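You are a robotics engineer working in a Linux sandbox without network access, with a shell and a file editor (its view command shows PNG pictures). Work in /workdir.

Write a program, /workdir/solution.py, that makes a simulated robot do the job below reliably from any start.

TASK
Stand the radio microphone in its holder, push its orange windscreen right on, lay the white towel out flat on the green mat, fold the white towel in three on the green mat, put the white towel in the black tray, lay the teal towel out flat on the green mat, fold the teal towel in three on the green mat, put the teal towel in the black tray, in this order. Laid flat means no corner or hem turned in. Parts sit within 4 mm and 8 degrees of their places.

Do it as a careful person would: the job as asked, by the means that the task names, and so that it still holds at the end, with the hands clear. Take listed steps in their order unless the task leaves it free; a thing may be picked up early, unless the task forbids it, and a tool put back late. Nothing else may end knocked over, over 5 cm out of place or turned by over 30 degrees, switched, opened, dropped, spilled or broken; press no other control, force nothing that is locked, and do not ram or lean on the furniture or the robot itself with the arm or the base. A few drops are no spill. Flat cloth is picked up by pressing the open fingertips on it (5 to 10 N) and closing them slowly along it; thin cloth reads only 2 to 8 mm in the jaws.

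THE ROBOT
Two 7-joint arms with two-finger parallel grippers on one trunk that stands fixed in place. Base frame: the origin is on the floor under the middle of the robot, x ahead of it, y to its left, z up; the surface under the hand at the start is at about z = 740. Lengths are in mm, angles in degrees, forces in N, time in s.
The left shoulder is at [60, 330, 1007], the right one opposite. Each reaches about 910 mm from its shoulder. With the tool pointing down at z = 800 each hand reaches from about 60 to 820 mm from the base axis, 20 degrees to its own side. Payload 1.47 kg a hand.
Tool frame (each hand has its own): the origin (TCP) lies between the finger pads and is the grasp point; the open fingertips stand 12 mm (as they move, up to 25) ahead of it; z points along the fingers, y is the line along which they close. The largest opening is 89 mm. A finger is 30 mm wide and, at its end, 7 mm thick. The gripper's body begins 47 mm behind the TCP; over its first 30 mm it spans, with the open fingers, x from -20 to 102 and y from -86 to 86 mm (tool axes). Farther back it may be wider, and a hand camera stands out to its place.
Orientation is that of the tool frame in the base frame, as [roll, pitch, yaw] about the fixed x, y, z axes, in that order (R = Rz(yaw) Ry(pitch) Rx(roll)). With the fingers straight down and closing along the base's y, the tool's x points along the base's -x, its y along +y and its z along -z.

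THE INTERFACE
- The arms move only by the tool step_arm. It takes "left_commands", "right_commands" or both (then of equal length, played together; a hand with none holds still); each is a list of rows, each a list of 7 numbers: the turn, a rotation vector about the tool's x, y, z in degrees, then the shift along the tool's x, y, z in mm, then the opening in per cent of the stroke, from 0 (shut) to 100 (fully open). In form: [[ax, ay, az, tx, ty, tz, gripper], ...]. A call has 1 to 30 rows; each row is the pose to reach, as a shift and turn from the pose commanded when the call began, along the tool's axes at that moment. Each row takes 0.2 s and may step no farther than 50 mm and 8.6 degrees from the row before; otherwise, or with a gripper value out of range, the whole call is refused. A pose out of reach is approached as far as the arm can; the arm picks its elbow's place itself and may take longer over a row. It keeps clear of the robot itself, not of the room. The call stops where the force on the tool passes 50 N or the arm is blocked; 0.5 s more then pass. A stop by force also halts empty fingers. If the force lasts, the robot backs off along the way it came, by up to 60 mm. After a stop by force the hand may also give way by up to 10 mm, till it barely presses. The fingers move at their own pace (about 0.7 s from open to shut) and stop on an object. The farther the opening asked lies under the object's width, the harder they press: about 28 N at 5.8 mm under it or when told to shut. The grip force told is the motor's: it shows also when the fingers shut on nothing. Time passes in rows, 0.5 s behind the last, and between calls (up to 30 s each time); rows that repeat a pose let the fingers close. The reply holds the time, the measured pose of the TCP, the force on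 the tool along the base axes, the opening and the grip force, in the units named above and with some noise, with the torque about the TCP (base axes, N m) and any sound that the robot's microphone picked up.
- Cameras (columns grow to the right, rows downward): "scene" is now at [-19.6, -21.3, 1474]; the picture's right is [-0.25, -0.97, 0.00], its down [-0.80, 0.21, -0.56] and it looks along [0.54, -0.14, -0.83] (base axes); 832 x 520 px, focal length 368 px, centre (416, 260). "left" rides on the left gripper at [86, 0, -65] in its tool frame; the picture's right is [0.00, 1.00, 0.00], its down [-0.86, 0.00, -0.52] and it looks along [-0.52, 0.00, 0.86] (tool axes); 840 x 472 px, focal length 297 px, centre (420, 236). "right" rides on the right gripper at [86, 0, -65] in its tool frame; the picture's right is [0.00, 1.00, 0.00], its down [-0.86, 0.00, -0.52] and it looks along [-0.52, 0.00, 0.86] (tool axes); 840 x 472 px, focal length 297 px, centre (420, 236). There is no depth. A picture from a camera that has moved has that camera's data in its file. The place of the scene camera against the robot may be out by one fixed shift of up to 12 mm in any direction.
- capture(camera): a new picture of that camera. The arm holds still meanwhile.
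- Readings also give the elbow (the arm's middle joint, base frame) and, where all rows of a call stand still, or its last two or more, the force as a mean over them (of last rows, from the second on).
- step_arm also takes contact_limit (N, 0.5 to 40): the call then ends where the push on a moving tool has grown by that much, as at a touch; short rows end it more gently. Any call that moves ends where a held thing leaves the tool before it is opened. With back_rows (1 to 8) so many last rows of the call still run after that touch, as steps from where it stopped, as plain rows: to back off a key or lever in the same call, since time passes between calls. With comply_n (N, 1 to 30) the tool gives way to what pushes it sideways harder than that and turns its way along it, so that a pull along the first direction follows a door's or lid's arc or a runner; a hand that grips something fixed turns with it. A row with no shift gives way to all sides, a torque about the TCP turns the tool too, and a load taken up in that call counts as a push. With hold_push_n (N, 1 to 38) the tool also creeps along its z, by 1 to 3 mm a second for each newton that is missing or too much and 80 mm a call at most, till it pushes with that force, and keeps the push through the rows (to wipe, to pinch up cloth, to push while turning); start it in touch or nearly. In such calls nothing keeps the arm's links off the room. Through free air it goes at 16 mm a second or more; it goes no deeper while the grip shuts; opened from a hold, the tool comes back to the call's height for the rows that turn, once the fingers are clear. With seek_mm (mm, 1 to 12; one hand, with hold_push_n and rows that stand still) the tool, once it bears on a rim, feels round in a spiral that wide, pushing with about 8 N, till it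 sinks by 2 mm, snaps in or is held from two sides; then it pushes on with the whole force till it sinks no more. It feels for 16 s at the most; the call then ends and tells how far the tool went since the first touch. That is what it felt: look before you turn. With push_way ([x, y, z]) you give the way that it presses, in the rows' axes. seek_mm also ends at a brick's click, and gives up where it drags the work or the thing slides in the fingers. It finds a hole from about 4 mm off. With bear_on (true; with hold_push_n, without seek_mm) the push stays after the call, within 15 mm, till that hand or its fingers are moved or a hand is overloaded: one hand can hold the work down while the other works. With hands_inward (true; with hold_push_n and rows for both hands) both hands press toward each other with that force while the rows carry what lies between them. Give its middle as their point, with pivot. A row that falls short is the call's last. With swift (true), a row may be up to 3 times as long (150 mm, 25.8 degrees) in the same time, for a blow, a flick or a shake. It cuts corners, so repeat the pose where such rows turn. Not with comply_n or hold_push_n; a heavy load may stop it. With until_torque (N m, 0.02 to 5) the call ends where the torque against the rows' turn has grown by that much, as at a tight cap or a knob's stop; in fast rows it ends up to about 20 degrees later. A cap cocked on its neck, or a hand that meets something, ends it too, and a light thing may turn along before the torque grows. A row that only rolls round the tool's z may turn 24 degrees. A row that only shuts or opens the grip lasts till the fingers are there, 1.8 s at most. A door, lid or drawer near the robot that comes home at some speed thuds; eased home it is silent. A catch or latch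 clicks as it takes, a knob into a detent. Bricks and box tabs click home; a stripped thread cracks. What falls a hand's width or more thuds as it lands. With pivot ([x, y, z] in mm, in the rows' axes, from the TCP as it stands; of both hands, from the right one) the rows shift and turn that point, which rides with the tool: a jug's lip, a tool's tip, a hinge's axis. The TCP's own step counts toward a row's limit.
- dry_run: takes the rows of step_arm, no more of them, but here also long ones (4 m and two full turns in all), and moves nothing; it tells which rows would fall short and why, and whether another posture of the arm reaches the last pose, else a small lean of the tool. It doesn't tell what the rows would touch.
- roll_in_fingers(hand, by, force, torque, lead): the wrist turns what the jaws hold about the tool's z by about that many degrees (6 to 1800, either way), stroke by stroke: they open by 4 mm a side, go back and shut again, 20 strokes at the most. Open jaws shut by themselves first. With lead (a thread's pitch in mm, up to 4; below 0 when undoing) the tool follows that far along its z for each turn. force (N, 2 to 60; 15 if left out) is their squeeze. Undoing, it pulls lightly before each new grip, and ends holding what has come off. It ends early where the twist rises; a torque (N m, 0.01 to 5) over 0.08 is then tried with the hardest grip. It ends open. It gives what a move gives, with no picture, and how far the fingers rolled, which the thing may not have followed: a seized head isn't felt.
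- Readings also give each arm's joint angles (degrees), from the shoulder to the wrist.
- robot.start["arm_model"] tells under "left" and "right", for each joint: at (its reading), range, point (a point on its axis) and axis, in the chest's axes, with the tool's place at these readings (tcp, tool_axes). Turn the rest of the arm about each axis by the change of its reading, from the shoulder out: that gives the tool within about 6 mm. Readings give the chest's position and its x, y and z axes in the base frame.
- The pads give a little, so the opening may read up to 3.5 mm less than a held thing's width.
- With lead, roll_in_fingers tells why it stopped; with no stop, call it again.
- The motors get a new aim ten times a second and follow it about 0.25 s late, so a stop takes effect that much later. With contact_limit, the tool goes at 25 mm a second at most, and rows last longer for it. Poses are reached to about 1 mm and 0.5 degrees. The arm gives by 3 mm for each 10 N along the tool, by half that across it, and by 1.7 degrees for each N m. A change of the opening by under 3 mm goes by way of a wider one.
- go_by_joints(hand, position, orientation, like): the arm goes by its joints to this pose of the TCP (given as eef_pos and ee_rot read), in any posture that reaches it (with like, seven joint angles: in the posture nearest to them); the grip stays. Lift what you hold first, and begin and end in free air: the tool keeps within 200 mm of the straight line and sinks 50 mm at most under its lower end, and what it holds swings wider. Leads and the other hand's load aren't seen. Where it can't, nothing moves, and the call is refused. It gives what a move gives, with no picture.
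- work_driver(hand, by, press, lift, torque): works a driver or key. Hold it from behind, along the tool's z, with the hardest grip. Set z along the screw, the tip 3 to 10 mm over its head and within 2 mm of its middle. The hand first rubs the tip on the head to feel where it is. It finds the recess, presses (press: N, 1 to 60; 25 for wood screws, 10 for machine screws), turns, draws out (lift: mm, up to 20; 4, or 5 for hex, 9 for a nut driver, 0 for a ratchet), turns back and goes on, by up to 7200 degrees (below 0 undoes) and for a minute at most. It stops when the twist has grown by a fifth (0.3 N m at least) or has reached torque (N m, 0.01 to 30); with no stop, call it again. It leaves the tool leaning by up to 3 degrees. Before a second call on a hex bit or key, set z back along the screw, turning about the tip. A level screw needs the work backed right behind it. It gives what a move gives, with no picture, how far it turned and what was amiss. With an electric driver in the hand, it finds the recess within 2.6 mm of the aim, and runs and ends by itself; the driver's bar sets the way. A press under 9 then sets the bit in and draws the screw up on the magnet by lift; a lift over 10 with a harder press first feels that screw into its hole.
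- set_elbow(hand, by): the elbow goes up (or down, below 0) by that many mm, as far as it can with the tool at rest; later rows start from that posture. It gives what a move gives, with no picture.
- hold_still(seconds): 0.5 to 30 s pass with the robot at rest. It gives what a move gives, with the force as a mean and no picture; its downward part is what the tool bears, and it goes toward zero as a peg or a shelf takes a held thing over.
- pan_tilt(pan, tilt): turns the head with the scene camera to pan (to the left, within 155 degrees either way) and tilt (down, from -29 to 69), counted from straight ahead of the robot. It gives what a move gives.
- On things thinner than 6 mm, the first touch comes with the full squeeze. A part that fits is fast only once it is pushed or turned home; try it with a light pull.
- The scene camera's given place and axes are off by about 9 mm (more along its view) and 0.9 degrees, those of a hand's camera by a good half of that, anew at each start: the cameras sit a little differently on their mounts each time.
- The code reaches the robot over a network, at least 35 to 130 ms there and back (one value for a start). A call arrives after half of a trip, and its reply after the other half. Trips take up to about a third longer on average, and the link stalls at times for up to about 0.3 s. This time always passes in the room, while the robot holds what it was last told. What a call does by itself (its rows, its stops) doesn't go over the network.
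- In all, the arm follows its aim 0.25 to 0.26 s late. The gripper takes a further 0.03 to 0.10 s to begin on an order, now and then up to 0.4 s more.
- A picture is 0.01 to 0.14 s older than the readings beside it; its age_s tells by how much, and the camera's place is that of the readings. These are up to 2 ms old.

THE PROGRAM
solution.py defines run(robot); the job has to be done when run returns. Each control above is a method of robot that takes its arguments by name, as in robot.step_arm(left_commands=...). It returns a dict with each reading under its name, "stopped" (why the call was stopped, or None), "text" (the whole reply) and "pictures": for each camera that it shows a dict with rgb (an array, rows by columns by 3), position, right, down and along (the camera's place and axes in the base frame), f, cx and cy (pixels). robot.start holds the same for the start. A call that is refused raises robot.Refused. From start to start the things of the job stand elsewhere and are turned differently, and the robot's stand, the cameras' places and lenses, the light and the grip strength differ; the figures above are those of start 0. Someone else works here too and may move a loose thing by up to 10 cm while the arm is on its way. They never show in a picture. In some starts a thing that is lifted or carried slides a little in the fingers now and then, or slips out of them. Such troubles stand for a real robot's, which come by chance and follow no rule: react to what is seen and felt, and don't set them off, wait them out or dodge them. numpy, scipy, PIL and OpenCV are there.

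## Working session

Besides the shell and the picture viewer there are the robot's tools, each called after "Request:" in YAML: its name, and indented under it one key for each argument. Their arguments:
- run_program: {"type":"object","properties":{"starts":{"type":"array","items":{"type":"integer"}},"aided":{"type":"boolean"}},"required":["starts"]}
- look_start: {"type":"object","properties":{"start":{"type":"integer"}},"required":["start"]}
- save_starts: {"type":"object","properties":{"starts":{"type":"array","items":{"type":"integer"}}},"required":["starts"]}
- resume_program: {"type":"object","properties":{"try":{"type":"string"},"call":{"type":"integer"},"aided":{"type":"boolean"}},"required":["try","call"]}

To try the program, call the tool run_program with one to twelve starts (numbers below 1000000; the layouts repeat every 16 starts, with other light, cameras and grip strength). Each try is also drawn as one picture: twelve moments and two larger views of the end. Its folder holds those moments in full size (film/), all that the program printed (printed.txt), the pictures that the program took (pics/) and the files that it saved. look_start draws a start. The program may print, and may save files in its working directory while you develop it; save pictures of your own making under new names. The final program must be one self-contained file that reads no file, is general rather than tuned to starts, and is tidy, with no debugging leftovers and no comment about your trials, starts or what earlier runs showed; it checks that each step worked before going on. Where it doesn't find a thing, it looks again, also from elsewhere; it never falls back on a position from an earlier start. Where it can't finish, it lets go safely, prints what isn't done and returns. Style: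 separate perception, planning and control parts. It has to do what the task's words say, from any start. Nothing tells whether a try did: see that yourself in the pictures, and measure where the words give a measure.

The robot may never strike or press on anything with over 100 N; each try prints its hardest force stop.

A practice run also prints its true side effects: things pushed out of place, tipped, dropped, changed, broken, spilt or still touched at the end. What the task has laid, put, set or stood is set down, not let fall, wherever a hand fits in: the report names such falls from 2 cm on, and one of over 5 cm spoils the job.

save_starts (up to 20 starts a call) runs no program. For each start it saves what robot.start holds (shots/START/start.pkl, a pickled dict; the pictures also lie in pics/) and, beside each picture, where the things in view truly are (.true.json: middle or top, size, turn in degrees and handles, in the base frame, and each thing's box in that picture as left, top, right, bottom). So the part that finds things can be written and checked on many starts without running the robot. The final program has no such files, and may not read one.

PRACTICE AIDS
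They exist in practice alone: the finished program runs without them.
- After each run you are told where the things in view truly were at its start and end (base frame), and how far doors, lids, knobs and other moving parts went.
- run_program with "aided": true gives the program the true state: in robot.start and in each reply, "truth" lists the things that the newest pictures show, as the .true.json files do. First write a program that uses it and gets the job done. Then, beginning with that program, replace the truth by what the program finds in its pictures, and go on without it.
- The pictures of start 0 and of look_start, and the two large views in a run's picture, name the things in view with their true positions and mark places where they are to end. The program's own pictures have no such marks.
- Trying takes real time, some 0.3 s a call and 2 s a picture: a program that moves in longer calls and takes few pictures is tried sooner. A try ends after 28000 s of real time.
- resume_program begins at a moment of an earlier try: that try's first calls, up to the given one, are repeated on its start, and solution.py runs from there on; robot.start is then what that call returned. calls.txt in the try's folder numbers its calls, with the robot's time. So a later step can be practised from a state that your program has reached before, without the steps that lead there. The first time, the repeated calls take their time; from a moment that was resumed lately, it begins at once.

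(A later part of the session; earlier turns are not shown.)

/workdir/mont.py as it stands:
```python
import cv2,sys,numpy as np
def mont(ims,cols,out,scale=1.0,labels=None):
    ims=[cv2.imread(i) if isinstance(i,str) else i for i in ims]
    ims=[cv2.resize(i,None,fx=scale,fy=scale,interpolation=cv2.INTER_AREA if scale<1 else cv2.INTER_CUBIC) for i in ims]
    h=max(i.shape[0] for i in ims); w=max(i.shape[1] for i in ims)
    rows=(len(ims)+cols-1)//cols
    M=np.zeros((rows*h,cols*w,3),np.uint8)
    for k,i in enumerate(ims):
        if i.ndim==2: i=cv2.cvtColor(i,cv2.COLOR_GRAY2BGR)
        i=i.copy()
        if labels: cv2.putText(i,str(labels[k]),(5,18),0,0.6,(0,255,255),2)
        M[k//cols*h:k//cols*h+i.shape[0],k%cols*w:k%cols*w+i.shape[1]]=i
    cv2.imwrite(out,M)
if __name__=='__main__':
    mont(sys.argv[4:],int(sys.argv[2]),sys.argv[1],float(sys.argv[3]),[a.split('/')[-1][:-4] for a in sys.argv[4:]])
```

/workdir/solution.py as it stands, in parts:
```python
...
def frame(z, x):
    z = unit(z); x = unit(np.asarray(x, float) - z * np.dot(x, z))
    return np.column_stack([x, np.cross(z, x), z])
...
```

```bash
cd /workdir; ls -d runs/*; cut -c1-220 runs/*_start1/trace.txt | head -30; tail -qn1 runs/*/trace.txt; ls -l --time-style=full-iso runs/*/trace.txt
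```

```text
runs/002_start0
runs/003_start1
runs/003_start13
runs/003_start6
#1 left joints t=3.8 real=4 stopped: None [] l p=[400.0, 330.3, 1050.2] f=[-0.1, -0.3, 0.0] gap=88.8 gf=0.0
#2 right joints t=7.2 real=7 stopped: None [] r p=[400.3, -329.8, 1049.8] f=[0.5, -0.8, -0.8] gap=88.8 gf=0.0
#3 left rows=15 t=10.8 real=11 stopped: None [] l p=[431.0, 88.2, 935.4] f=[0.6, 0.4, 0.1] gap=88.8 gf=0.0
#4 right rows=7 t=12.7 real=13 stopped: None [] r p=[412.9, -589.3, 899.9] f=[-0.2, 0.7, 0.9] gap=44.1 gf=0.0
#6 right rows=3 t=14.0 real=17 stopped: None [] r p=[413.9, -590.8, 782.0] f=[0.9, -0.2, 0.3] gap=44.1 gf=0.1
#7 right rows=5 t=15.4 real=21 stopped: stopped in row 4 (right hand): the force on the tool changed by as much as was asked; the commanded pose now lies on the row's line, as far along as the tool got [] r p=[414.6, -59
#8 right rows=6 t=23.1 real=47 stopped: None [] r p=[415.5, -590.3, 771.1] f=[1.1, 1.5, 6.5] gap=7.5 gf=6.3
#10 right rows=9 t=25.7 real=58 stopped: None [] r p=[430.5, -476.1, 1147.2] f=[0.2, 0.4, -0.1] gap=3.4 gf=28.0
#11 right rows=22 t=31.7 real=79 stopped: None [] r p=[429.8, -72.1, 1187.7] f=[0.0, -0.2, 0.0] gap=3.4 gf=27.5
#12 right rows=1 t=34.7 real=88 stopped: None [] r p=[430.5, -71.2, 1187.0] f=[1.0, -0.7, -0.2] gap=3.4 gf=27.7
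#16 right rows=2 t=36.1 real=95 stopped: None [] r p=[430.8, -71.3, 1187.2] f=[-1.1, 0.8, -0.1] gap=3.4 gf=28.0
#20 right rows=2 t=37.1 real=103 stopped: None [] r p=[430.7, -71.2, 1187.3] f=[-0.3, -0.2, -0.7] gap=3.4 gf=27.7
#24 right rows=2 t=38.1 real=110 stopped: None [] r p=[430.7, -71.2, 1187.3] f=[-0.7, 0.1, -0.1] gap=3.4 gf=27.9
#28 right rows=2 t=39.1 real=119 stopped: None [] r p=[430.7, -71.2, 1187.3] f=[0.2, -0.2, 0.1] gap=3.4 gf=27.9
#32 right rows=2 t=40.1 real=127 stopped: None [] r p=[430.7, -71.2, 1187.3] f=[-0.6, 0.1, 0.1] gap=3.4 gf=28.2
#36 right rows=2 t=41.1 real=136 stopped: None [] r p=[430.7, -71.2, 1187.3] f=[-0.7, -0.2, -0.9] gap=3.4 gf=28.2
#40 right rows=2 t=42.1 real=144 stopped: None [] r p=[430.7, -71.2, 1187.3] f=[0.2, -0.3, -0.8] gap=3.4 gf=27.9
#44 right rows=14 t=45.8 real=168 stopped: None [] r p=[145.6, -274.7, 1189.0] f=[0.0, 0.1, -0.2] gap=3.4 gf=27.9
#45 right rows=9 t=48.8 real=184 stopped: None [] r p=[143.0, -275.5, 1002.1] f=[-0.2, 0.5, -0.5] gap=3.4 gf=28.5
#46 right rows=1 t=54.4 real=205 stopped: None [] r p=[149.7, -272.6, 1002.2] f=[31.5, 12.0, -5.4] gap=82.2 gf=0.0
#47 right rows=5 t=55.9 real=212 stopped: None [] r p=[145.3, -277.1, 1183.4] f=[-0.3, -0.3, -0.3] gap=88.7 gf=0.1
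#48 right rows=11 t=60.4 real=229 stopped: None [] r p=[-233.2, -520.4, 1082.8] f=[0.7, -0.2, 0.5] gap=44.7 gf=0.1
#50 right rows=3 t=61.9 real=238 stopped: stopped in row 3 (right hand): the force on the tool passed its limit at 53 N (the readings are from after the stop); the commanded pose is now the measured one [] r p=[-238.0, -
#51 right rows=30 t=62.8 real=242 stopped: stopped in row 2 (right hand): the force on the tool changed by as much as was asked; the commanded pose now lies on the row's line, as far along as the tool got [] r p=[-239.6,
#52 right rows=6 t=65.6 real=252 stopped: None [] r p=[-239.5, -525.8, 989.0] f=[0.2, -0.2, -0.1] gap=0.0 gf=22.6
#54 right rows=16 t=70.1 real=272 stopped: None [] r p=[388.4, -765.7, 1151.1] f=[0.7, 0.4, 0.2] gap=0.0 gf=22.5
#55 right rows=18 t=75.7 real=296 stopped: None [] r p=[427.8, -72.0, 1191.1] f=[-0.8, -0.3, -0.3] gap=0.0 gf=22.6
#56 right rows=1 t=78.8 real=309 stopped: None [] r p=[429.2, -70.0, 1190.9] f=[0.1, -0.6, -0.6] gap=0.0 gf=22.9
#60 right rows=2 t=80.1 real=320 stopped: None [] r p=[429.2, -70.1, 1189.3] f=[0.1, 0.1, -1.0] gap=0.0 gf=22.8
#64 right rows=2 t=81.1 real=328 stopped: None [] r p=[428.9, -70.6, 1188.9] f=[0.6, 0.3, -0.7] gap=0.0 gf=23.0
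#84 right rows=2 t=86.2 real=367 stopped: None [] r p=[428.8, -70.4, 1188.9] f=[-0.3, -0.4, -0.8] gap=0.0 gf=23.2
#84 right rows=2 t=83.3 real=344 stopped: None [] r p=[427.4, -26.4, 1187.2] f=[-0.2, 0.2, -0.3] gap=0.1 gf=18.8
#84 right rows=2 t=74.5 real=326 stopped: None [] r p=[432.7, -130.5, 1143.8] f=[-1.0, -0.3, -0.4] gap=0.0 gf=20.4
-rw-r--r-- 1 agent agent 4404 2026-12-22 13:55:50.259677045 +0000 runs/003_start1/trace.txt
-rw-r--r-- 1 agent agent 4056 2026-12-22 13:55:33.035676222 +0000 runs/003_start13/trace.txt
-rw-r--r-- 1 agent agent 4708 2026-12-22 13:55:09.463675095 +0000 runs/003_start6/trace.txt
```

```bash
cd /workdir; cat > lg.py <<'E'
import pickle,cv2,numpy as np,glob
from mont import mont
np.set_printoptions(precision=1,suppress=True,linewidth=200)
def load(run):
    L=pickle.load(open(glob.glob(f'runs/{run}')[0]+'/log.pkl','rb'))
    for e in L: e['pic']['rgb']=cv2.imdecode(e['pic']['rgb'],1)
    return L
def proj(p,X):
    d=np.asarray(X,float)-p['position']; z=d@p['along']
    return np.stack([p['cx']+p['f']*(d@p['right'])/z,p['cy']+p['f']*(d@p['down'])/z],-1)
def show(e,name=None):
    im=e['pic']['rgb'][:,:,::-1].copy()
    if name:
        for i,u in enumerate(proj(e['pic'],e['truth'][name]['own_corners'])):
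            cv2.circle(im,tuple(map(int,u)),3,(0,0,255),1); cv2.putText(im,str(i),(int(u[0])+5,int(u[1])),0,.5,(0,0,255),1)
    return im
E
python3 -c "
from lg import *
ims=[]
for r in (1,6,13):
    L=load(f'003_start{r}')
    print([(e['n'],e['read']['right_ee_rot'][2]) for e in L[2:26:3]], L[5]['truth']['white towel']['own_corners'], L[5]['read']['right_eef_pos'])
    ims+=[show(e,'white towel')[:472,120:720] for e in L[5:8]]
mont(ims,3,'tmp/a.png',1)
"
```

```text
Traceback (most recent call last):
  File "<string>", line 6, in <module>
    print([(e['n'],e['read']['right_ee_rot'][2]) for e in L[2:26:3]], L[5]['truth']['white towel']['own_corners'], L[5]['read']['right_eef_pos'])
                   ~~~~~~~~~^^^^^^^^^^^^^^^^
KeyError: 'right_ee_rot'
```

View /workdir/tmp/a.png

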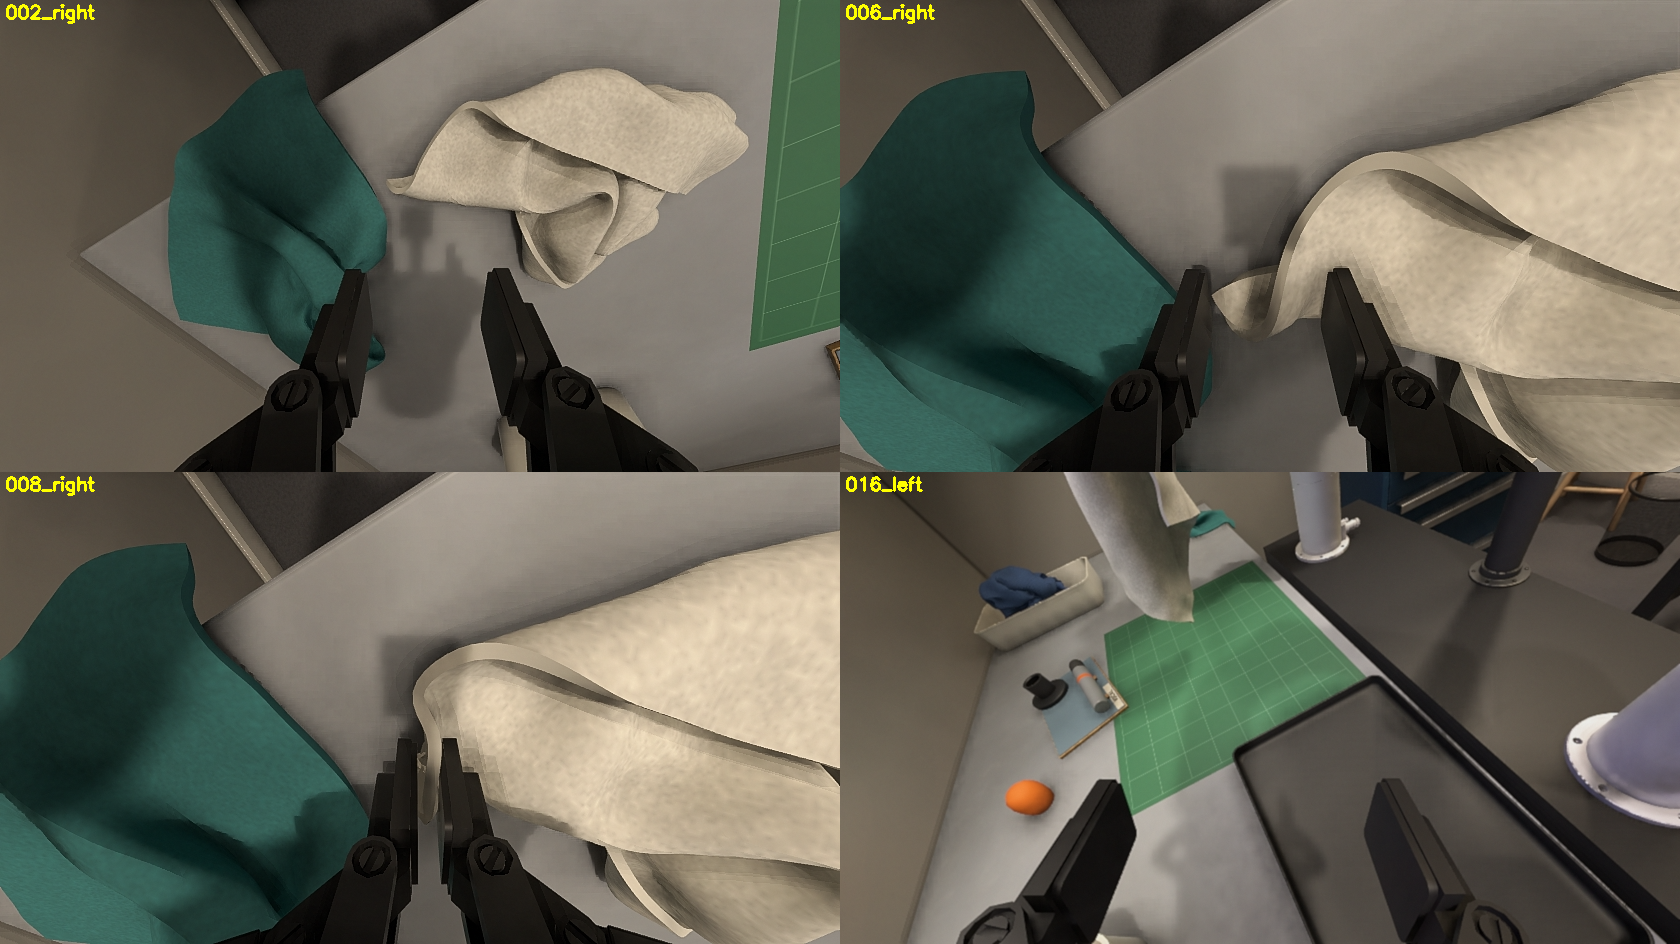

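```bash
cd /workdir; rm tmp/a.png; python3 -c "
from lg import *
ims=[]
for r in (1,6,13):
    L=load(f'003_start{r}')
    print(L[5]['read'], L[5]['truth']['white towel']['own_corners'])
    ims+=[show(e,'white towel')[:472,170:670] for e in L[5:8]]
mont(ims,3,'tmp/a.png',1)
"
```

```text
{'stopped': None, 'taken': ''} [[363.0, -33.0, 888.0], [489.0, -49.0, 806.0], [419.0, -84.0, 982.0], [381.0, -32.0, 1181.0]]
{'stopped': None, 'taken': ''} [[449.0, -85.0, 910.0], [441.0, -128.0, 792.0], [424.0, -183.0, 934.0], [432.0, -118.0, 1160.0]]
{'stopped': None, 'taken': ''} [[449.0, -77.0, 921.0], [437.0, 7.0, 773.0], [400.0, -62.0, 919.0], [436.0, -19.0, 1150.0]]
```

View /workdir/tmp/a.png

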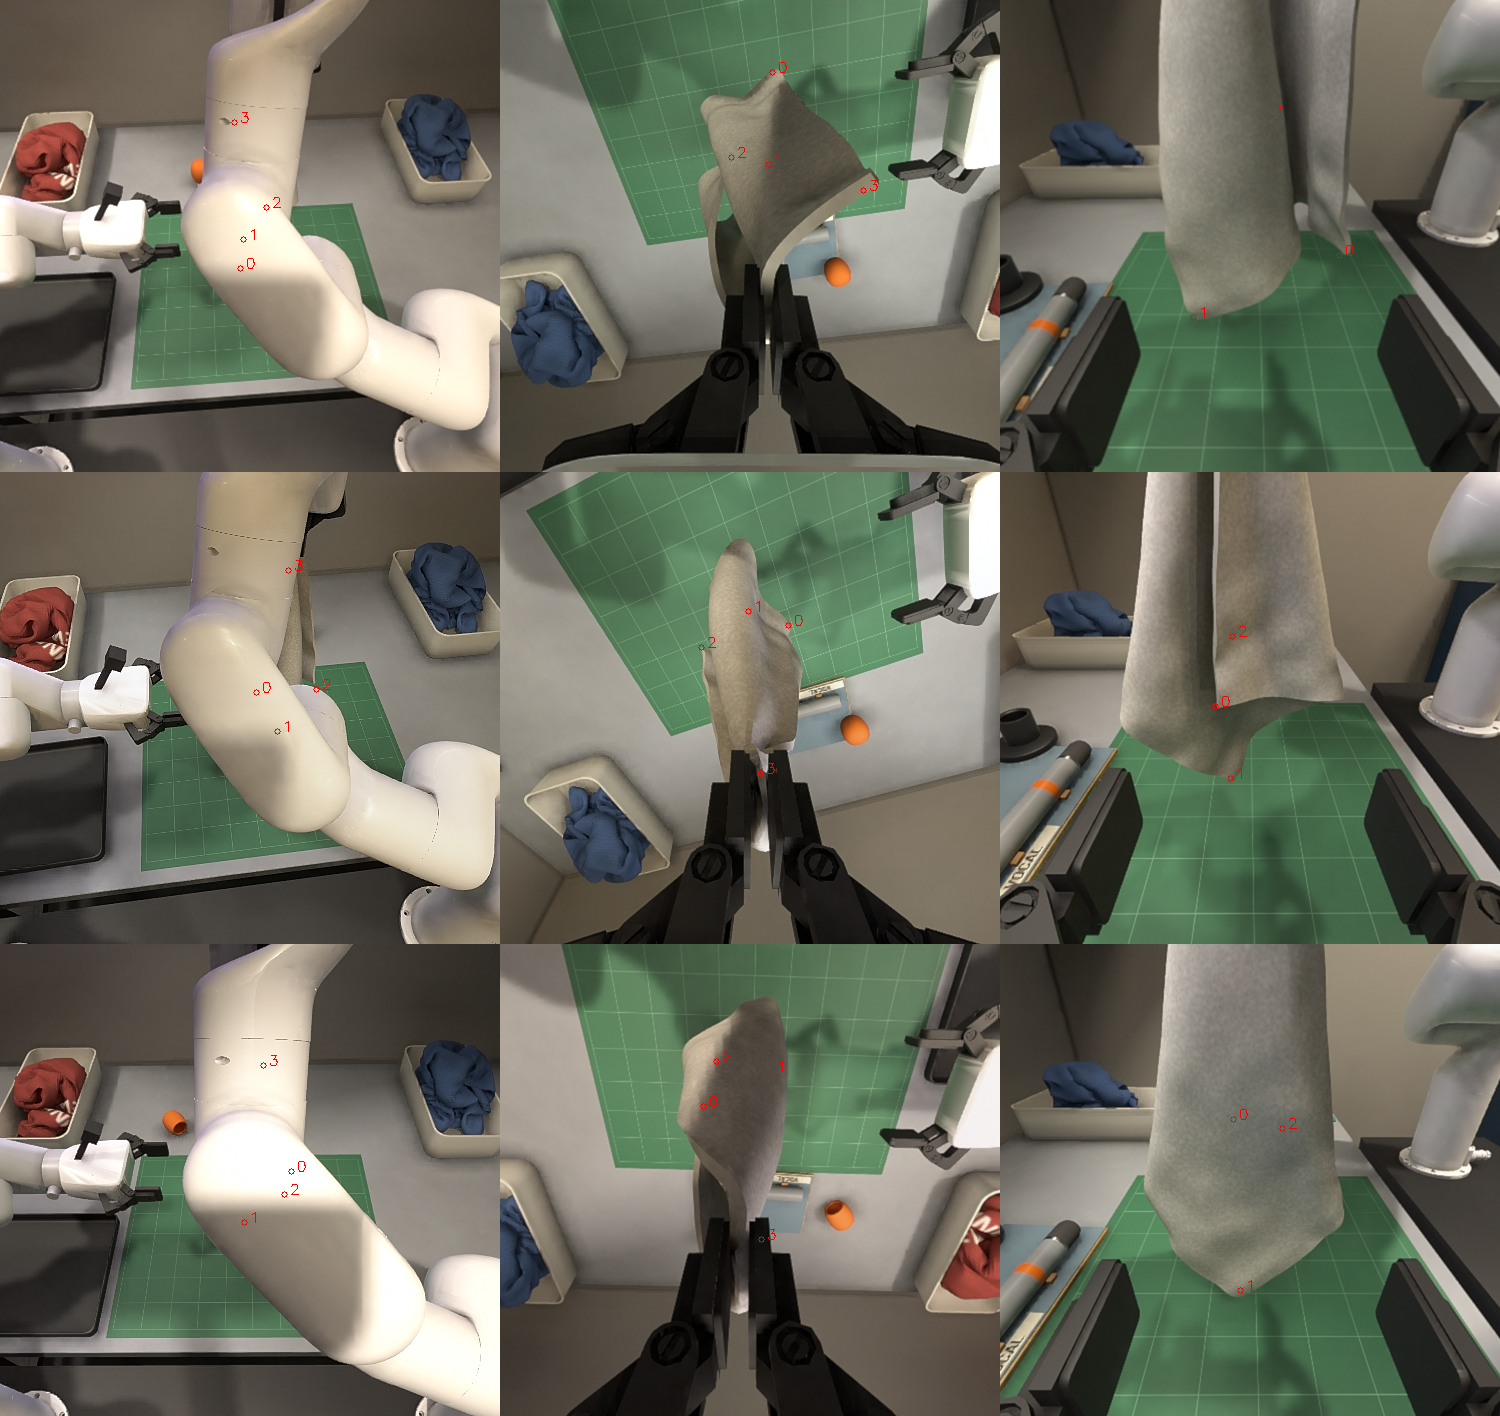

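```bash
cd /workdir; cat > src/a_head.py <<'E'
"""Set up a radio microphone, then lay out, fold and stow two towels, with two arms.

The file has five parts: geometry, perception (pictures in, places out), planning
(places in, poses out), control (poses in, robot calls out) and the job itself.
Lengths are in mm, angles in degrees, forces in N; places are in the base frame.
"""
import itertools
from dataclasses import dataclass

import cv2
import numpy as np
from scipy import ndimage
from scipy.optimize import least_squares
from scipy.spatial.transform import Rotation

HANDS = ("left", "right")
SIDE = {"left": 1.0, "right": -1.0}
AHEAD, LEFT, UP = np.eye(3)

TABLE_Z = 740.0
STROKE = 89.0            # largest opening of the jaws
TIP = 25.0               # the shut fingertips stand this far ahead of the TCP
MAT_SIZE = np.array([430.0, 520.0])
TOWEL_SIDE = 300.0


class Trouble(Exception):
    """A step cannot be done as planned."""


# ----------------------------------------------------------------------------
# Geometry
# ----------------------------------------------------------------------------

def norm(v):
    return np.linalg.norm(v, axis=-1)


def unit(v):
    v = np.asarray(v, float)
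    return v / np.maximum(norm(v), 1e-9)[..., None]


def angle_between(a, b):
    return np.degrees(np.arccos(np.clip(np.sum(unit(a) * unit(b), axis=-1), -1, 1)))


def azimuth(v):
    return np.degrees(np.arctan2(v[1], v[0]))


def heading(degrees):
    return np.array([np.cos(np.radians(degrees)), np.sin(np.radians(degrees)), 0.0])


def wrap(degrees, period=360.0):
    return (degrees + period / 2) % period - period / 2


def at_height(p, z):
    return np.array([p[0], p[1], z], float)


def level(v):
    return at_height(v, 0.0)


def turn(rotation_vector):
    return Rotation.from_rotvec(rotation_vector, degrees=True).as_matrix()


def turn_vector(matrix):
    return Rotation.from_matrix(matrix).as_rotvec(degrees=True)


def swing(a, b):
    """The shortest rotation vector that takes direction a to direction b."""
    return unit(np.cross(a, b)) * angle_between(a, b)


def tool_axes(fingers, camera_side):
    """Tool orientation with z along `fingers` and x toward `camera_side`."""
    z = unit(fingers)
    x = unit(camera_side - z * np.dot(camera_side, z))
    return np.column_stack([x, np.cross(z, x), z])


def pointing_down(camera_azimuth):
    return tool_axes(-UP, heading(camera_azimuth))


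@dataclass
class Pose:
    p: np.ndarray
    R: np.ndarray

    def shifted(self, by):
        return Pose(self.p + by, self.R)

    def backed(self, distance):
        return self.shifted(-distance * self.R[:, 2])

    def at_height(self, z):
        return Pose(at_height(self.p, z), self.R)

    def turned(self, rotation_vector, about):
        T = turn(rotation_vector)
        return Pose(about + T @ (self.p - about), T @ self.R)

    def to_base(self, point):
        return self.p + self.R @ point

    def to_tool(self, point):
        return self.R.T @ (point - self.p)

    @property
    def tip(self):
        return self.p + TIP * self.R[:, 2]


def tip_pose(tip, R):
    """The pose that puts the shut fingertips at `tip`."""
    return Pose(tip - TIP * R[:, 2], R)


def between(a, b, fractions, extra_roll=0.0):
    """Poses on the straight way from a to b; `extra_roll` of 360 rolls the other way round."""
    tilt = swing(a.R[:, 2], b.R[:, 2])
    roll = turn_vector((turn(tilt) @ a.R).T @ b.R)[2] + extra_roll
    return [Pose(a.p + f * (b.p - a.p), turn(f * tilt) @ a.R @ turn(f * roll * UP)) for f in fractions]


E
cat > src/p_kin.py <<'E'
# ----------------------------------------------------------------------------
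# Planning: what the arms can reach
# ----------------------------------------------------------------------------

class Chain:
    """Kinematics of one arm; predicts how it follows a list of tool poses."""

    def __init__(self, model, chest_position, chest_axes):
        chest = np.array(chest_axes, float).T
        self.reference = np.array(model["at"], float)
        self.axes = unit(np.array(model["axis"]) @ chest.T)
        self.points = np.array(model["point"]) @ chest.T + chest_position
        self.tool = Pose(chest @ model["tcp"] + chest_position,
                         turn(turn_vector(chest @ np.array(model["tool_axes"]).T)))
        self.low, self.high = (np.array(model["range"], float) + [4, -4]).T
        self.low[3] = 22.0           # the elbow is never quite straight
        self.high[5] = 135.0         # the gripper keeps off the forearm
        self.shoulder = self.points[0]

    def forward(self, joints):
        R, t, points, axes = np.eye(3), np.zeros(3), [], []
        turns = turn(self.axes * (joints - self.reference)[:, None])
        for T, axis, point in zip(turns, self.axes, self.points):
            points.append(R @ point + t)
            axes.append(R @ axis)
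            t = t + R @ (point - T @ point)
            R = R @ T
        return Pose(R @ self.tool.p + t, R @ self.tool.R), np.array(points), np.array(axes)

    def solve(self, goal, joints):
        """The joint angles nearest to `joints` that reach `goal`, or None."""
        for _ in range(25):
            pose, points, axes = self.forward(joints)
            error = np.r_[(goal.p - pose.p) / 300, np.radians(turn_vector(goal.R @ pose.R.T))]
            if norm(error) < 3e-3:
                return joints
            J = np.vstack([np.cross(axes, pose.p - points).T / 300, axes.T])
            step = np.degrees(J.T @ np.linalg.solve(J @ J.T + 2e-3 * np.eye(6), error))
            joints = np.clip(joints + step * min(1, 20 / np.abs(step).max()), self.low, self.high)
        return None

    def follow(self, poses, joints):
        for pose in poses:
            joints = self.solve(pose, joints)
            if joints is None:
                break
        return joints

    def route(self, start, goals, joints):
        """For each leg the extra roll that keeps the joints in range, and the last joints; or None."""
        rolls = []
        for goal in goals:
            whole = turn_vector(start.R.T @ goal.R)
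            ways = [0.0] + ([-360.0 * np.sign(whole[2])] if abs(whole[2]) > 30 else [])
            for extra in ways:
                count = int(max(norm(goal.p - start.p) / 80, abs(norm(whole) - abs(extra)) / 20)) + 1
                end = self.follow(between(start, goal, np.arange(1, count + 1) / count, extra), joints)
                if end is not None and abs(end[6]) < 168:
                    break
            else:
                return None
            rolls.append(extra)
            start, joints = goal, end
        return rolls, joints


E
cat > src/c_arms.py <<'E'
# ----------------------------------------------------------------------------
# Control: moving the arms
# ----------------------------------------------------------------------------

class Arms:
    """Turns poses in the base frame into the robot's calls and keeps its newest readings."""

    def __init__(self, robot):
        self.robot = robot
        self.readings = dict(robot.start)
        self.chain = {hand: Chain(robot.start["arm_model"][hand], robot.start["chest position"],
                                  robot.start["chest axes"]) for hand in HANDS}
        self.aim = {hand: self.pose(hand) for hand in HANDS}
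        self.opening = {hand: 0.0 if self.readings[hand + "_grip_force"] > 5 else self.gap(hand)
                        for hand in HANDS}

    def pose(self, hand):
        angles = Rotation.from_euler("xyz", self.readings[hand + "_ee_rot"], degrees=True)
        return Pose(np.array(self.readings[hand + "_eef_pos"], float), angles.as_matrix())

    def joints(self, hand):
        return np.array(self.readings[hand + "_joint angles"], float)

    def gap(self, hand):
        return self.readings[hand + "_finger_gap"]

    def force(self, hand):
        return np.array(self.readings.get(hand + "_mean force", self.readings[hand + "_force"]), float)

    def call(self, control, **arguments):
        try:
            self.readings = getattr(self.robot, control)(**arguments)
        except self.robot.Refused as refusal:
            raise Trouble(f"{control} was refused: {refusal}") from refusal
        return self.readings

    def settle(self, seconds=0.5):
        """Waits, and bases the next moves of unloaded hands on where they truly are."""
        self.call("hold_still", seconds=seconds)
        for hand in HANDS:
            if norm(self.force(hand)) < 3.5:
                self.aim[hand] = self.pose(hand)

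    def route(self, hand, goals):
        return self.chain[hand].route(self.aim[hand], goals, self.joints(hand))

    def play(self, paths, openings=None, **options):
        """Plays one pose a row for each hand. Returns why the robot stopped, or None."""
        count = len(next(iter(paths.values())))
        widths = {hand: np.linspace(self.opening[hand], (openings or {}).get(hand, self.opening[hand]),
                                    count + 1)[1:] for hand in paths}
        for first in range(0, count, 30):
            part = slice(first, first + 30)
            rows = {}
            for hand, path in paths.items():
                aim = self.aim[hand]
                rows[hand + "_commands"] = [
                    np.r_[turn_vector(aim.R.T @ pose.R), aim.to_tool(pose.p), min(100, 100 * width / STROKE)].tolist()
                    for pose, width in zip(path[part], widths[hand][part])]
            stopped = self.call("step_arm", **rows, **options)["stopped"]
            for hand, path in paths.items():
                wanted, reached = path[part][-1], self.pose(hand)
                miss, twist = norm(wanted.p - reached.p), norm(turn_vector(wanted.R.T @ reached.R))
                yielding = "hold_push_n" in options or "comply_n" in options
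                if not stopped and not yielding and (miss > 15 or twist > 6):
                    stopped = f"the {hand} hand fell short"
                self.aim[hand] = reached if stopped or yielding or miss > 6 or twist > 1.5 else wanted
                self.opening[hand] = widths[hand][part][-1]
            if stopped:
                return stopped
        return None

    def glide(self, goals, openings=None, speed=210.0, least_rows=1, **options):
        """Moves the hands together through their poses, on straight legs. Returns as `play` does."""
        goals = {hand: [way] if isinstance(way, Pose) else list(way) for hand, way in goals.items()}
        legs = {}
        for hand, way in goals.items():
            route = self.route(hand, way)
            if route is None:
                raise Trouble(f"the {hand} hand cannot reach {np.round(way[-1].p)}")
            legs[hand] = list(zip([self.aim[hand]] + way, way, route[0]))
        lengths = np.max([[self._rows_for(*leg, speed) for leg in legs[hand]] for hand in legs], axis=0) + 1e-6
        count = max(least_rows, int(np.ceil(lengths.sum())))
        progress = np.interp(np.arange(1, count + 1) / count, np.r_[0, np.cumsum(lengths)] / lengths.sum(),
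                             np.arange(len(lengths) + 1))
        paths = {hand: [] for hand in legs}
        for hand, value in itertools.product(legs, progress):
            index = min(int(value), len(lengths) - 1)
            start, goal, extra = legs[hand][index]
            paths[hand] += between(start, goal, [value - index], extra)
        return self.play(paths, openings, **options)

    @staticmethod
    def _rows_for(start, goal, extra_roll, speed):
        tenth = between(start, goal, [0.1], extra_roll)[0]
        return max(norm(goal.p - start.p) / (0.2 * speed), 10 * norm(turn_vector(start.R.T @ tenth.R)) / 7.6)

    def move(self, goals, openings=None, **options):
        """A move through free air; any stop is trouble."""
        stopped = self.glide(goals, openings, **options)
        if stopped:
            raise Trouble(stopped)

    def grip(self, openings, rows=1, **options):
        return self.play({hand: [self.aim[hand]] * rows for hand in openings}, openings, **options)

    def touch(self, hand, way, force, speed=25.0):
        """Moves by `way` at most, until the hand meets something. Tells whether it did."""
        return bool(self.glide({hand: self.aim[hand].shifted(way)}, speed=speed, contact_limit=force))

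    def by_joints(self, hand, pose, like):
        angles = Rotation.from_matrix(pose.R).as_euler("xyz", degrees=True)
        self.call("go_by_joints", hand=hand, position=pose.p.tolist(), orientation=angles.tolist(),
                  like=[float(angle) for angle in like])
        self.aim[hand] = self.pose(hand)


E
cat > src/dbg.py <<'E'

import pickle as _pickle, time as _time, traceback as _tb
np.set_printoptions(precision=1, suppress=True, linewidth=200)
def OUT(*a):
    with open('trace.txt', 'a') as f: print(*a, file=f)
class Spy:
    def __init__(s, robot):
        s.robot = robot; s.start = dict(robot.start); s.Refused = robot.Refused; s.n = 0; s.t0 = _time.time(); s.seen = {}; s.log = []
        if 'arm_model' not in s.start or 'left_eef_pos' not in s.start:
            s.start.update(robot.hold_still(seconds=0.5)); s.n += 1
            s.start.setdefault('arm_model', ARM_MODEL)
        s.read = {k: v for k, v in s.start.items() if k not in ('pictures', 'text', 'truth')}
        s.note(robot.start)
    def note(s, r):
        for t in r.get('truth') or []: s.seen[t['name']] = t
    def save(s):
        _pickle.dump(s.log, open('log.pkl', 'wb'))
    def __getattr__(s, name):
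        def f(**kw):
            s.n += 1
            try: r = getattr(s.robot, name)(**kw)
            except s.Refused as e:
                OUT('#%d %s REFUSED %s' % (s.n, name, e)); raise
            s.note(r)
            if 'left_eef_pos' in r: s.read.update({k: v for k, v in r.items() if k not in ('pictures', 'text', 'truth')})
            if name == 'capture':
                c = kw['camera']; p = dict(r['pictures'][c]); p['rgb'] = cv2.imencode('.png', p['rgb'])[1]
                s.log.append(dict(n=s.n, cam=c, pic=p, truth=dict(s.seen), read=dict(s.read)))
                OUT('#%d capture %s [%d]' % (s.n, c, len(s.log) - 1))
            else:
                hs = [h for h in HANDS if h + '_commands' in kw or kw.get('hand') == h or name == 'hold_still']
                extra = [l for l in r['text'].split('\n') if not l.startswith(('left_', 'right_', 'time', 'chest', 'head', 'left joints', 'right joints'))]
                o = {k: (np.round(v, 1).tolist() if isinstance(v, (list, float)) else v) for k, v in kw.items() if 'commands' not in k and k not in ('hand', 'position', 'orientation', 'like')}
                rows = max([len(v) for k, v in kw.items() if 'commands' in k] or [0])
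                OUT('#%d %s%s t=%.0f/%.0f' % (s.n, name[:4], rows or '', s.read['time'], _time.time() - s.t0), o or '',
                    *['%s %s f%s gap %s/%.0f' % (h[0].upper(), np.round(s.read[h + '_eef_pos'], 1).tolist(), np.round(r.get(h + '_mean force', s.read[h + '_force']), 1).tolist(), s.read[h + '_finger_gap'], s.read[h + '_grip_force']) for h in hs],
                    ' | '.join(extra).replace("the force on the tool changed by as much as was asked; the commanded pose now lies on the row's line, as far along as the tool got", 'TOUCH'))
            return r
        return f
_run = run
def run(robot):
    global SPY
    SPY = Spy(robot)
    try: _run(SPY)
    except Exception: OUT(_tb.format_exc()); print(_tb.format_exc()[-400:])
    finally: SPY.save()
E
python3 -c "
import pickle
print('ARM_MODEL =',pickle.load(open('shots/0/start.pkl','rb'))['arm_model'])" >> src/dbg.py
cat > src/e3.py <<'E'
def pinch(arms, spots, width=45):
    arms.move({h: [p.at_height(850), p.at_height(778)] for h, p in spots.items()}, {h: width for h in spots})
    arms.grip({h: width for h in spots}, rows=2, hold_push_n=7)
    arms.grip({h: 0 for h in spots}, rows=6, hold_push_n=7)
def stretch(arms, most):
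    for i in range(8):
        l, r = arms.aim['left'], arms.aim['right']; u = unit(l.p - r.p)
        d = min(10, (most - norm(l.p - r.p)) / 2)
        if d < 1: break
        arms.play({'left': [l.shifted(u * d)] * 4, 'right': [r.shifted(-u * d)] * 4})
        t = (arms.force('right') - arms.force('left')) @ u / 2
        OUT('span', norm(l.p - r.p) + 2 * d, 'tension', t)
        if t > 1.5: break
def lay(arms, x0, x1, length):
    a = arms.aim
    arms.move({h: [Pose(np.array([x0, a[h].p[1], 765 + length]), a[h].R), Pose(np.array([x1 + (x0 - x1) * .15, a[h].p[1], 790]), a[h].R), Pose(np.array([x1, a[h].p[1], 773]), a[h].R)] for h in HANDS}, speed=150)
def run(robot):
    arms = Arms(robot); my = robot.seen['green mat']['top'][1]
    name = NAME(robot)
    park = {h: Pose(np.array([400, my + SIDE[h] * 400, 1000.]), pointing_down(0)) for h in HANDS}
    for h in HANDS: arms.by_joints(h, park[h], [0, -20, 0, 120, 0, 80, 0])
    def corners():
        robot.capture(camera='scene'); OUT(robot.seen[name]['own_corners'], robot.seen[name]['lies_open'], robot.seen[name]['top_z']); return np.array(robot.seen[name]['own_corners'])
    def look():
        arms.grip({h: 45 for h in HANDS}, rows=2)
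        arms.move({h: [arms.aim[h].at_height(max(880, arms.aim[h].p[2])), Pose(np.array([400, my + SIDE[h] * 330, 1030.]), pointing_down(90 * SIDE[h]))] for h in HANDS})
        robot.capture(camera='left'); robot.capture(camera='right')
        return corners()
    w = robot.seen[name]
    k = 3 if name[0] == 'w' else 2
    c = np.array(w['own_corners'][k]); u = unit(level(np.array(w['centre']) - c))
    az = wrap(azimuth(u) + 90 + 50, 180) - 50
    pinch(arms, {'right': Pose(c + 15 * u, pointing_down(az))})
    robot.capture(camera='right')
    RR, RL = pointing_down(-90), pointing_down(90)
    arms.move({'right': [Pose(at_height(w['centre'], 1100), arms.aim['right'].R), Pose(np.array([400, my + 200, 1180]), pointing_down(-20))]})
    corners()
    arms.move({'right': [Pose(np.array([400, my - 170, 800]), pointing_down(-20)), Pose(np.array([400, my - 220, 778]), pointing_down(-20))]}, speed=160)
    c = look(); A, C = c[k], c[(k + 2) % 4]; u = unit(level(A - C))
    pinch(arms, {'right': Pose(A - 20 * u, RR), 'left': Pose(C + 62 * u + 35 * AHEAD, RL)})
    robot.capture(camera='left'); robot.capture(camera='right')
    arms.move({h: Pose(np.array([500, my + SIDE[h] * 150, 1030]), arms.aim[h].R) for h in HANDS})
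    stretch(arms, 400); corners(); robot.capture(camera='left')
    lay(arms, 560, 280, 240)
    c = look(); A = c[k]; D = max(c[(k + 1) % 4], c[(k + 3) % 4], key=lambda q: q[0]); u = unit(level(D - A)); n = np.cross(UP, u)
    pinch(arms, {'right': Pose(A + 22 * u + 12 * n, pointing_down(azimuth(-u))), 'left': Pose(D - 20 * u + 15 * n, pointing_down(azimuth(u)))})
    robot.capture(camera='left'); robot.capture(camera='right')
    arms.move({h: Pose(np.array([500, my + SIDE[h] * 110, 1100]), pointing_down(90 * SIDE[h])) for h in HANDS})
    stretch(arms, 320); corners(); robot.capture(camera='left')
    lay(arms, 590, 260, 290)
    look()
NAME = lambda robot: 'white towel' if robot.seen['green mat']['top'][1] in (-70, -170) else 'teal towel'
E
cat src/a_head.py src/p_kin.py src/c_arms.py src/e3.py src/dbg.py > solution.py
```

```text
(no output)
```

Request:
run_program:
  starts: [1,3,4,6]
  aided: true

```text
start 1: the program ran to its end; ended at 86 s after 47 calls; force stops 0; side effects: none; picture: runs/004_start1/film.png
truly, at the start (base frame, mm): microphone holder middle [760.0, -147.0, 775.0], turned -178.0 degrees; radio microphone middle [661.0, -58.0, 764.0], turned -177.0 degrees; foam windscreen middle [746.0, 51.0, 777.0], turned 30.0 degrees; white towel middle [432.0, -475.0, 763.0], its own corners [[520.0, -468.0, 766.0], [427.0, -446.0, 743.0], [468.0, -409.0, 776.0], [410.0, -614.0, 744.0]], 25% lying open; green mat top [425.0, -70.0, 740.0], turned 90.0 degrees; stage tray top [338.0, 416.0, 744.0], turned -91.0 degrees; teal towel middle [391.0, -767.0, 756.0], its own corners [[487.0, -790.0, 743.0], [404.0, -744.0, 742.0], [221.0, -697.0, 743.0], [409.0, -897.0, 764.0]], 46% lying open; black tray middle [338.0,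 416.0, 752.0], turned -91.0 degrees; vocal board middle [700.0, -55.0, 747.0], turned -87.0 degrees
truly, at the end (base frame, mm): microphone holder middle [760.0, -147.0, 775.0], turned -178.0 degrees; radio microphone middle [661.0, -58.0, 764.0], turned -177.0 degrees; foam windscreen middle [746.0, 51.0, 777.0], turned 30.0 degrees; white towel middle [377.0, -72.0, 743.0], its own corners [[234.0, 79.0, 753.0], [527.0, 74.0, 743.0], [523.0, -222.0, 745.0], [226.0, -217.0, 750.0]], 100% lying open; green mat top [425.0, -70.0, 740.0], turned 90.0 degrees; stage tray top [338.0, 416.0, 744.0], turned -91.0 degrees; teal towel middle [391.0, -767.0, 756.0], its own corners [[487.0, -790.0, 743.0], [404.0, -744.0, 742.0], [221.0, -697.0, 743.0], [409.0, -897.0, 764.0]], 46% lying open; black tray middle [338.0, 416.0, 752.0], turned -91.0 degrees

start 3: the program ran to its end; ended at 54 s after 28 calls; force stops 0; side effects: teal towel is still touched; picture: runs/004_start3/film.png
truly, at the start (base frame, mm): microphone holder middle [764.0, -246.0, 773.0], turned -169.0 degrees; radio microphone middle [666.0, -120.0, 764.0], turned 180.0 degrees; foam windscreen middle [769.0, -47.0, 777.0], turned 125.0 degrees; white towel middle [401.0, -515.0, 763.0], its own corners [[483.0, -507.0, 767.0], [397.0, -489.0, 743.0], [451.0, -446.0, 766.0], [372.0, -652.0, 744.0]], 25% lying open; green mat top [425.0, -120.0, 740.0], turned 90.0 degrees; stage tray top [333.0, 337.0, 744.0], turned -89.0 degrees; teal towel middle [410.0, -824.0, 755.0], its own corners [[500.0, -862.0, 743.0], [427.0, -801.0, 743.0], [253.0, -723.0, 743.0], [401.0, -947.0, 774.0]], 45% lying open; black tray middle [333.0, 337.0, 752.0], turned -89.0 degrees;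 vocal board middle [705.0, -120.0, 747.0], turned -90.0 degrees
truly, at the end (base frame, mm): microphone holder middle [764.0, -246.0, 773.0], turned -169.0 degrees; radio microphone middle [666.0, -120.0, 764.0], turned 180.0 degrees; foam windscreen middle [769.0, -47.0, 777.0], turned 125.0 degrees; white towel middle [402.0, -510.0, 762.0], its own corners [[484.0, -497.0, 766.0], [397.0, -489.0, 743.0], [444.0, -436.0, 759.0], [373.0, -652.0, 744.0]], 26% lying open; green mat top [425.0, -120.0, 740.0], turned 90.0 degrees; stage tray top [333.0, 337.0, 744.0], turned -89.0 degrees; teal towel middle [488.0, -255.0, 831.0], its own corners [[481.0, -95.0, 763.0], [500.0, -337.0, 759.0], [498.0, -346.0, 1006.0], [532.0, -319.0, 747.0]], 20% lying open; vocal board middle [705.0, -120.0, 747.0], turned -90.0 degrees; black tray middle [333.0, 337.0, 752.0], turned -89.0 degrees
^^^^^^^^^^^^^^^^^^^^^^^^^^^^^^^^^^^^^^^^^^^^^^^^^^^^^^^^^^^^^^^^^^^^^^^^^^^^^^^^^^^^^^^^^^^^^^^^^^^^^^^^^^^^^^^^^^^^^^^^^^^^
  File "solution.py", line 298, in move
    stopped = self.glide(goals, openings, **options)
  File "solution.py", line 278, in glide
    raise Trouble(f"the {hand} hand cannot reach {np.round(way[-1].p)}")
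<run_path>.Trouble: the right hand cannot reach [ 280. -320.  773.]

start 4: the program ran to its end; ended at 13 s after 6 calls; force stops 0; side effects: white towel is still touched; picture: runs/004_start4/film.png
truly, at the start (base frame, mm): microphone holder middle [748.0, -143.0, 775.0], turned 87.0 degrees; radio microphone middle [655.0, -50.0, 764.0], turned 178.0 degrees; foam windscreen middle [724.0, 53.0, 777.0], turned -152.0 degrees; white towel middle [392.0, -494.0, 763.0], its own corners [[489.0, -501.0, 772.0], [398.0, -459.0, 742.0], [441.0, -430.0, 745.0], [307.0, -620.0, 747.0]], 27% lying open; green mat top [425.0, -70.0, 740.0], turned 90.0 degrees; stage tray top [338.0, 406.0, 744.0], turned -87.0 degrees; teal towel middle [434.0, -776.0, 756.0], its own corners [[525.0, -808.0, 743.0], [446.0, -758.0, 743.0], [263.0, -706.0, 743.0], [450.0, -897.0, 772.0]], 45% lying open; black tray middle [338.0, 406.0, 752.0], turned -87.0 degrees; vocal board middle [694.0, -52.0, 747.0], turned -92.0 degrees; red t-shirt middle [788.0, 418.0, 790.0], its own corners (two of the hem, then the upper outer ends) [[911.0, 422.0, 746.0], [774.0, 408.0, 745.0], [902.0, 478.0, 745.0], [857.0, 361.0, 745.0]], the middle of its top edge [652.0, 451.0, 748.0], 11% lying open; laundry tub middle [785.0, 423.0, 780.0], turned -90.0 degrees
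truly, at the end (base frame, mm): microphone holder middle [748.0, -143.0, 775.0], turned 87.0 degrees; radio microphone middle [655.0, -50.0, 764.0], turned 178.0 degrees; foam windscreen middle [724.0, 53.0, 777.0], turned -152.0 degrees; white towel middle [390.0, -499.0, 762.0], its own corners [[489.0, -501.0, 772.0], [398.0, -459.0, 742.0], [439.0, -431.0, 747.0], [314.0, -608.0, 743.0]], 27% lying open; green mat top [425.0, -70.0, 740.0], turned 90.0 degrees; stage tray top [338.0, 406.0, 744.0], turned -87.0 degrees; teal towel middle [434.0, -776.0, 756.0], its own corners [[525.0, -808.0, 743.0], [446.0, -758.0, 743.0], [263.0, -706.0, 743.0], [450.0, -897.0, 772.0]], 45% lying open; black tray middle [338.0, 406.0, 752.0], turned -87.0 degrees; red t-shirt middle [788.0, 418.0, 790.0], its own corners (two of the hem, then the upper outer ends) [[911.0, 422.0, 746.0], [774.0, 408.0, 745.0], [902.0, 478.0, 745.0], [857.0, 361.0, 745.0]], the middle of its top edge [652.0, 451.0, 748.0], 11% lying open
^^^^^^^^^^^^^^^^^^^^^^^^^^^^^^^^^^^^^^^^^^^^^^^^^^^^^^^^^^^^^^^^^^^^^^^^^^^^^^^^^^^^^^^^^^^^^^^^^^^^^^^^^^^^^^^^^^^^^^^^^^^^
  File "solution.py", line 298, in move
    stopped = self.glide(goals, openings, **options)
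  File "solution.py", line 278, in glide
    raise Trouble(f"the {hand} hand cannot reach {np.round(way[-1].p)}")
<run_path>.Trouble: the right hand cannot reach [ 400.  130. 1180.]

start 6: the program ran to its end; ended at 57 s after 24 calls; force stops 0; side effects: teal towel is still touched; picture: runs/004_start6/film.png
truly, at the start (base frame, mm): microphone holder middle [754.0, -240.0, 775.0], turned -63.0 degrees; radio microphone middle [663.0, -122.0, 764.0], turned 177.0 degrees; foam windscreen middle [738.0, -16.0, 777.0], turned -113.0 degrees; white towel middle [307.0, -516.0, 762.0], its own corners [[413.0, -522.0, 764.0], [316.0, -483.0, 742.0], [370.0, -459.0, 758.0], [222.0, -644.0, 743.0]], 28% lying open; green mat top [425.0, -120.0, 740.0], turned 90.0 degrees; stage tray top [355.0, 379.0, 744.0], turned -88.0 degrees; teal towel middle [458.0, -805.0, 755.0], its own corners [[551.0, -833.0, 743.0], [471.0, -783.0, 743.0], [287.0, -739.0, 743.0], [471.0, -947.0, 753.0]], 46% lying open; black tray middle [355.0, 379.0, 752.0], turned -88.0 degrees
truly, at the end (base frame, mm): microphone holder middle [754.0, -240.0, 775.0], turned -63.0 degrees; radio microphone middle [663.0, -122.0, 764.0], turned 177.0 degrees; foam windscreen middle [738.0, -16.0, 777.0], turned -113.0 degrees; white towel middle [307.0, -516.0, 762.0], its own corners [[413.0, -522.0, 764.0], [316.0, -483.0, 742.0], [370.0, -459.0, 758.0], [222.0, -644.0, 743.0]], 28% lying open; green mat top [425.0, -120.0, 740.0], turned 90.0 degrees; stage tray top [355.0, 379.0, 744.0], turned -88.0 degrees; teal towel middle [495.0, -69.0, 967.0], its own corners [[505.0, 97.0, 958.0], [482.0, -63.0, 853.0], [500.0, -301.0, 996.0], [501.0, -68.0, 847.0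]], 16% lying open; vocal board middle [702.0, -124.0, 747.0], turned -93.0 degrees
^^^^^^^^^^^^^^^^^^^^^^^^^^^^^^^^^^^^^^^^^^^^^^^^^^^^^^^^^^^^^^^^^^^^^^^^^^^^^^^^^^^^^^^^^^^^^^^^^^^^^^^^^^^^^^^^^^^^^^^^^^^^
  File "solution.py", line 298, in move
    stopped = self.glide(goals, openings, **options)
  File "solution.py", line 278, in glide
    raise Trouble(f"the {hand} hand cannot reach {np.round(way[-1].p)}")
<run_path>.Trouble: the right hand cannot reach [ 280. -282.  773.]
```

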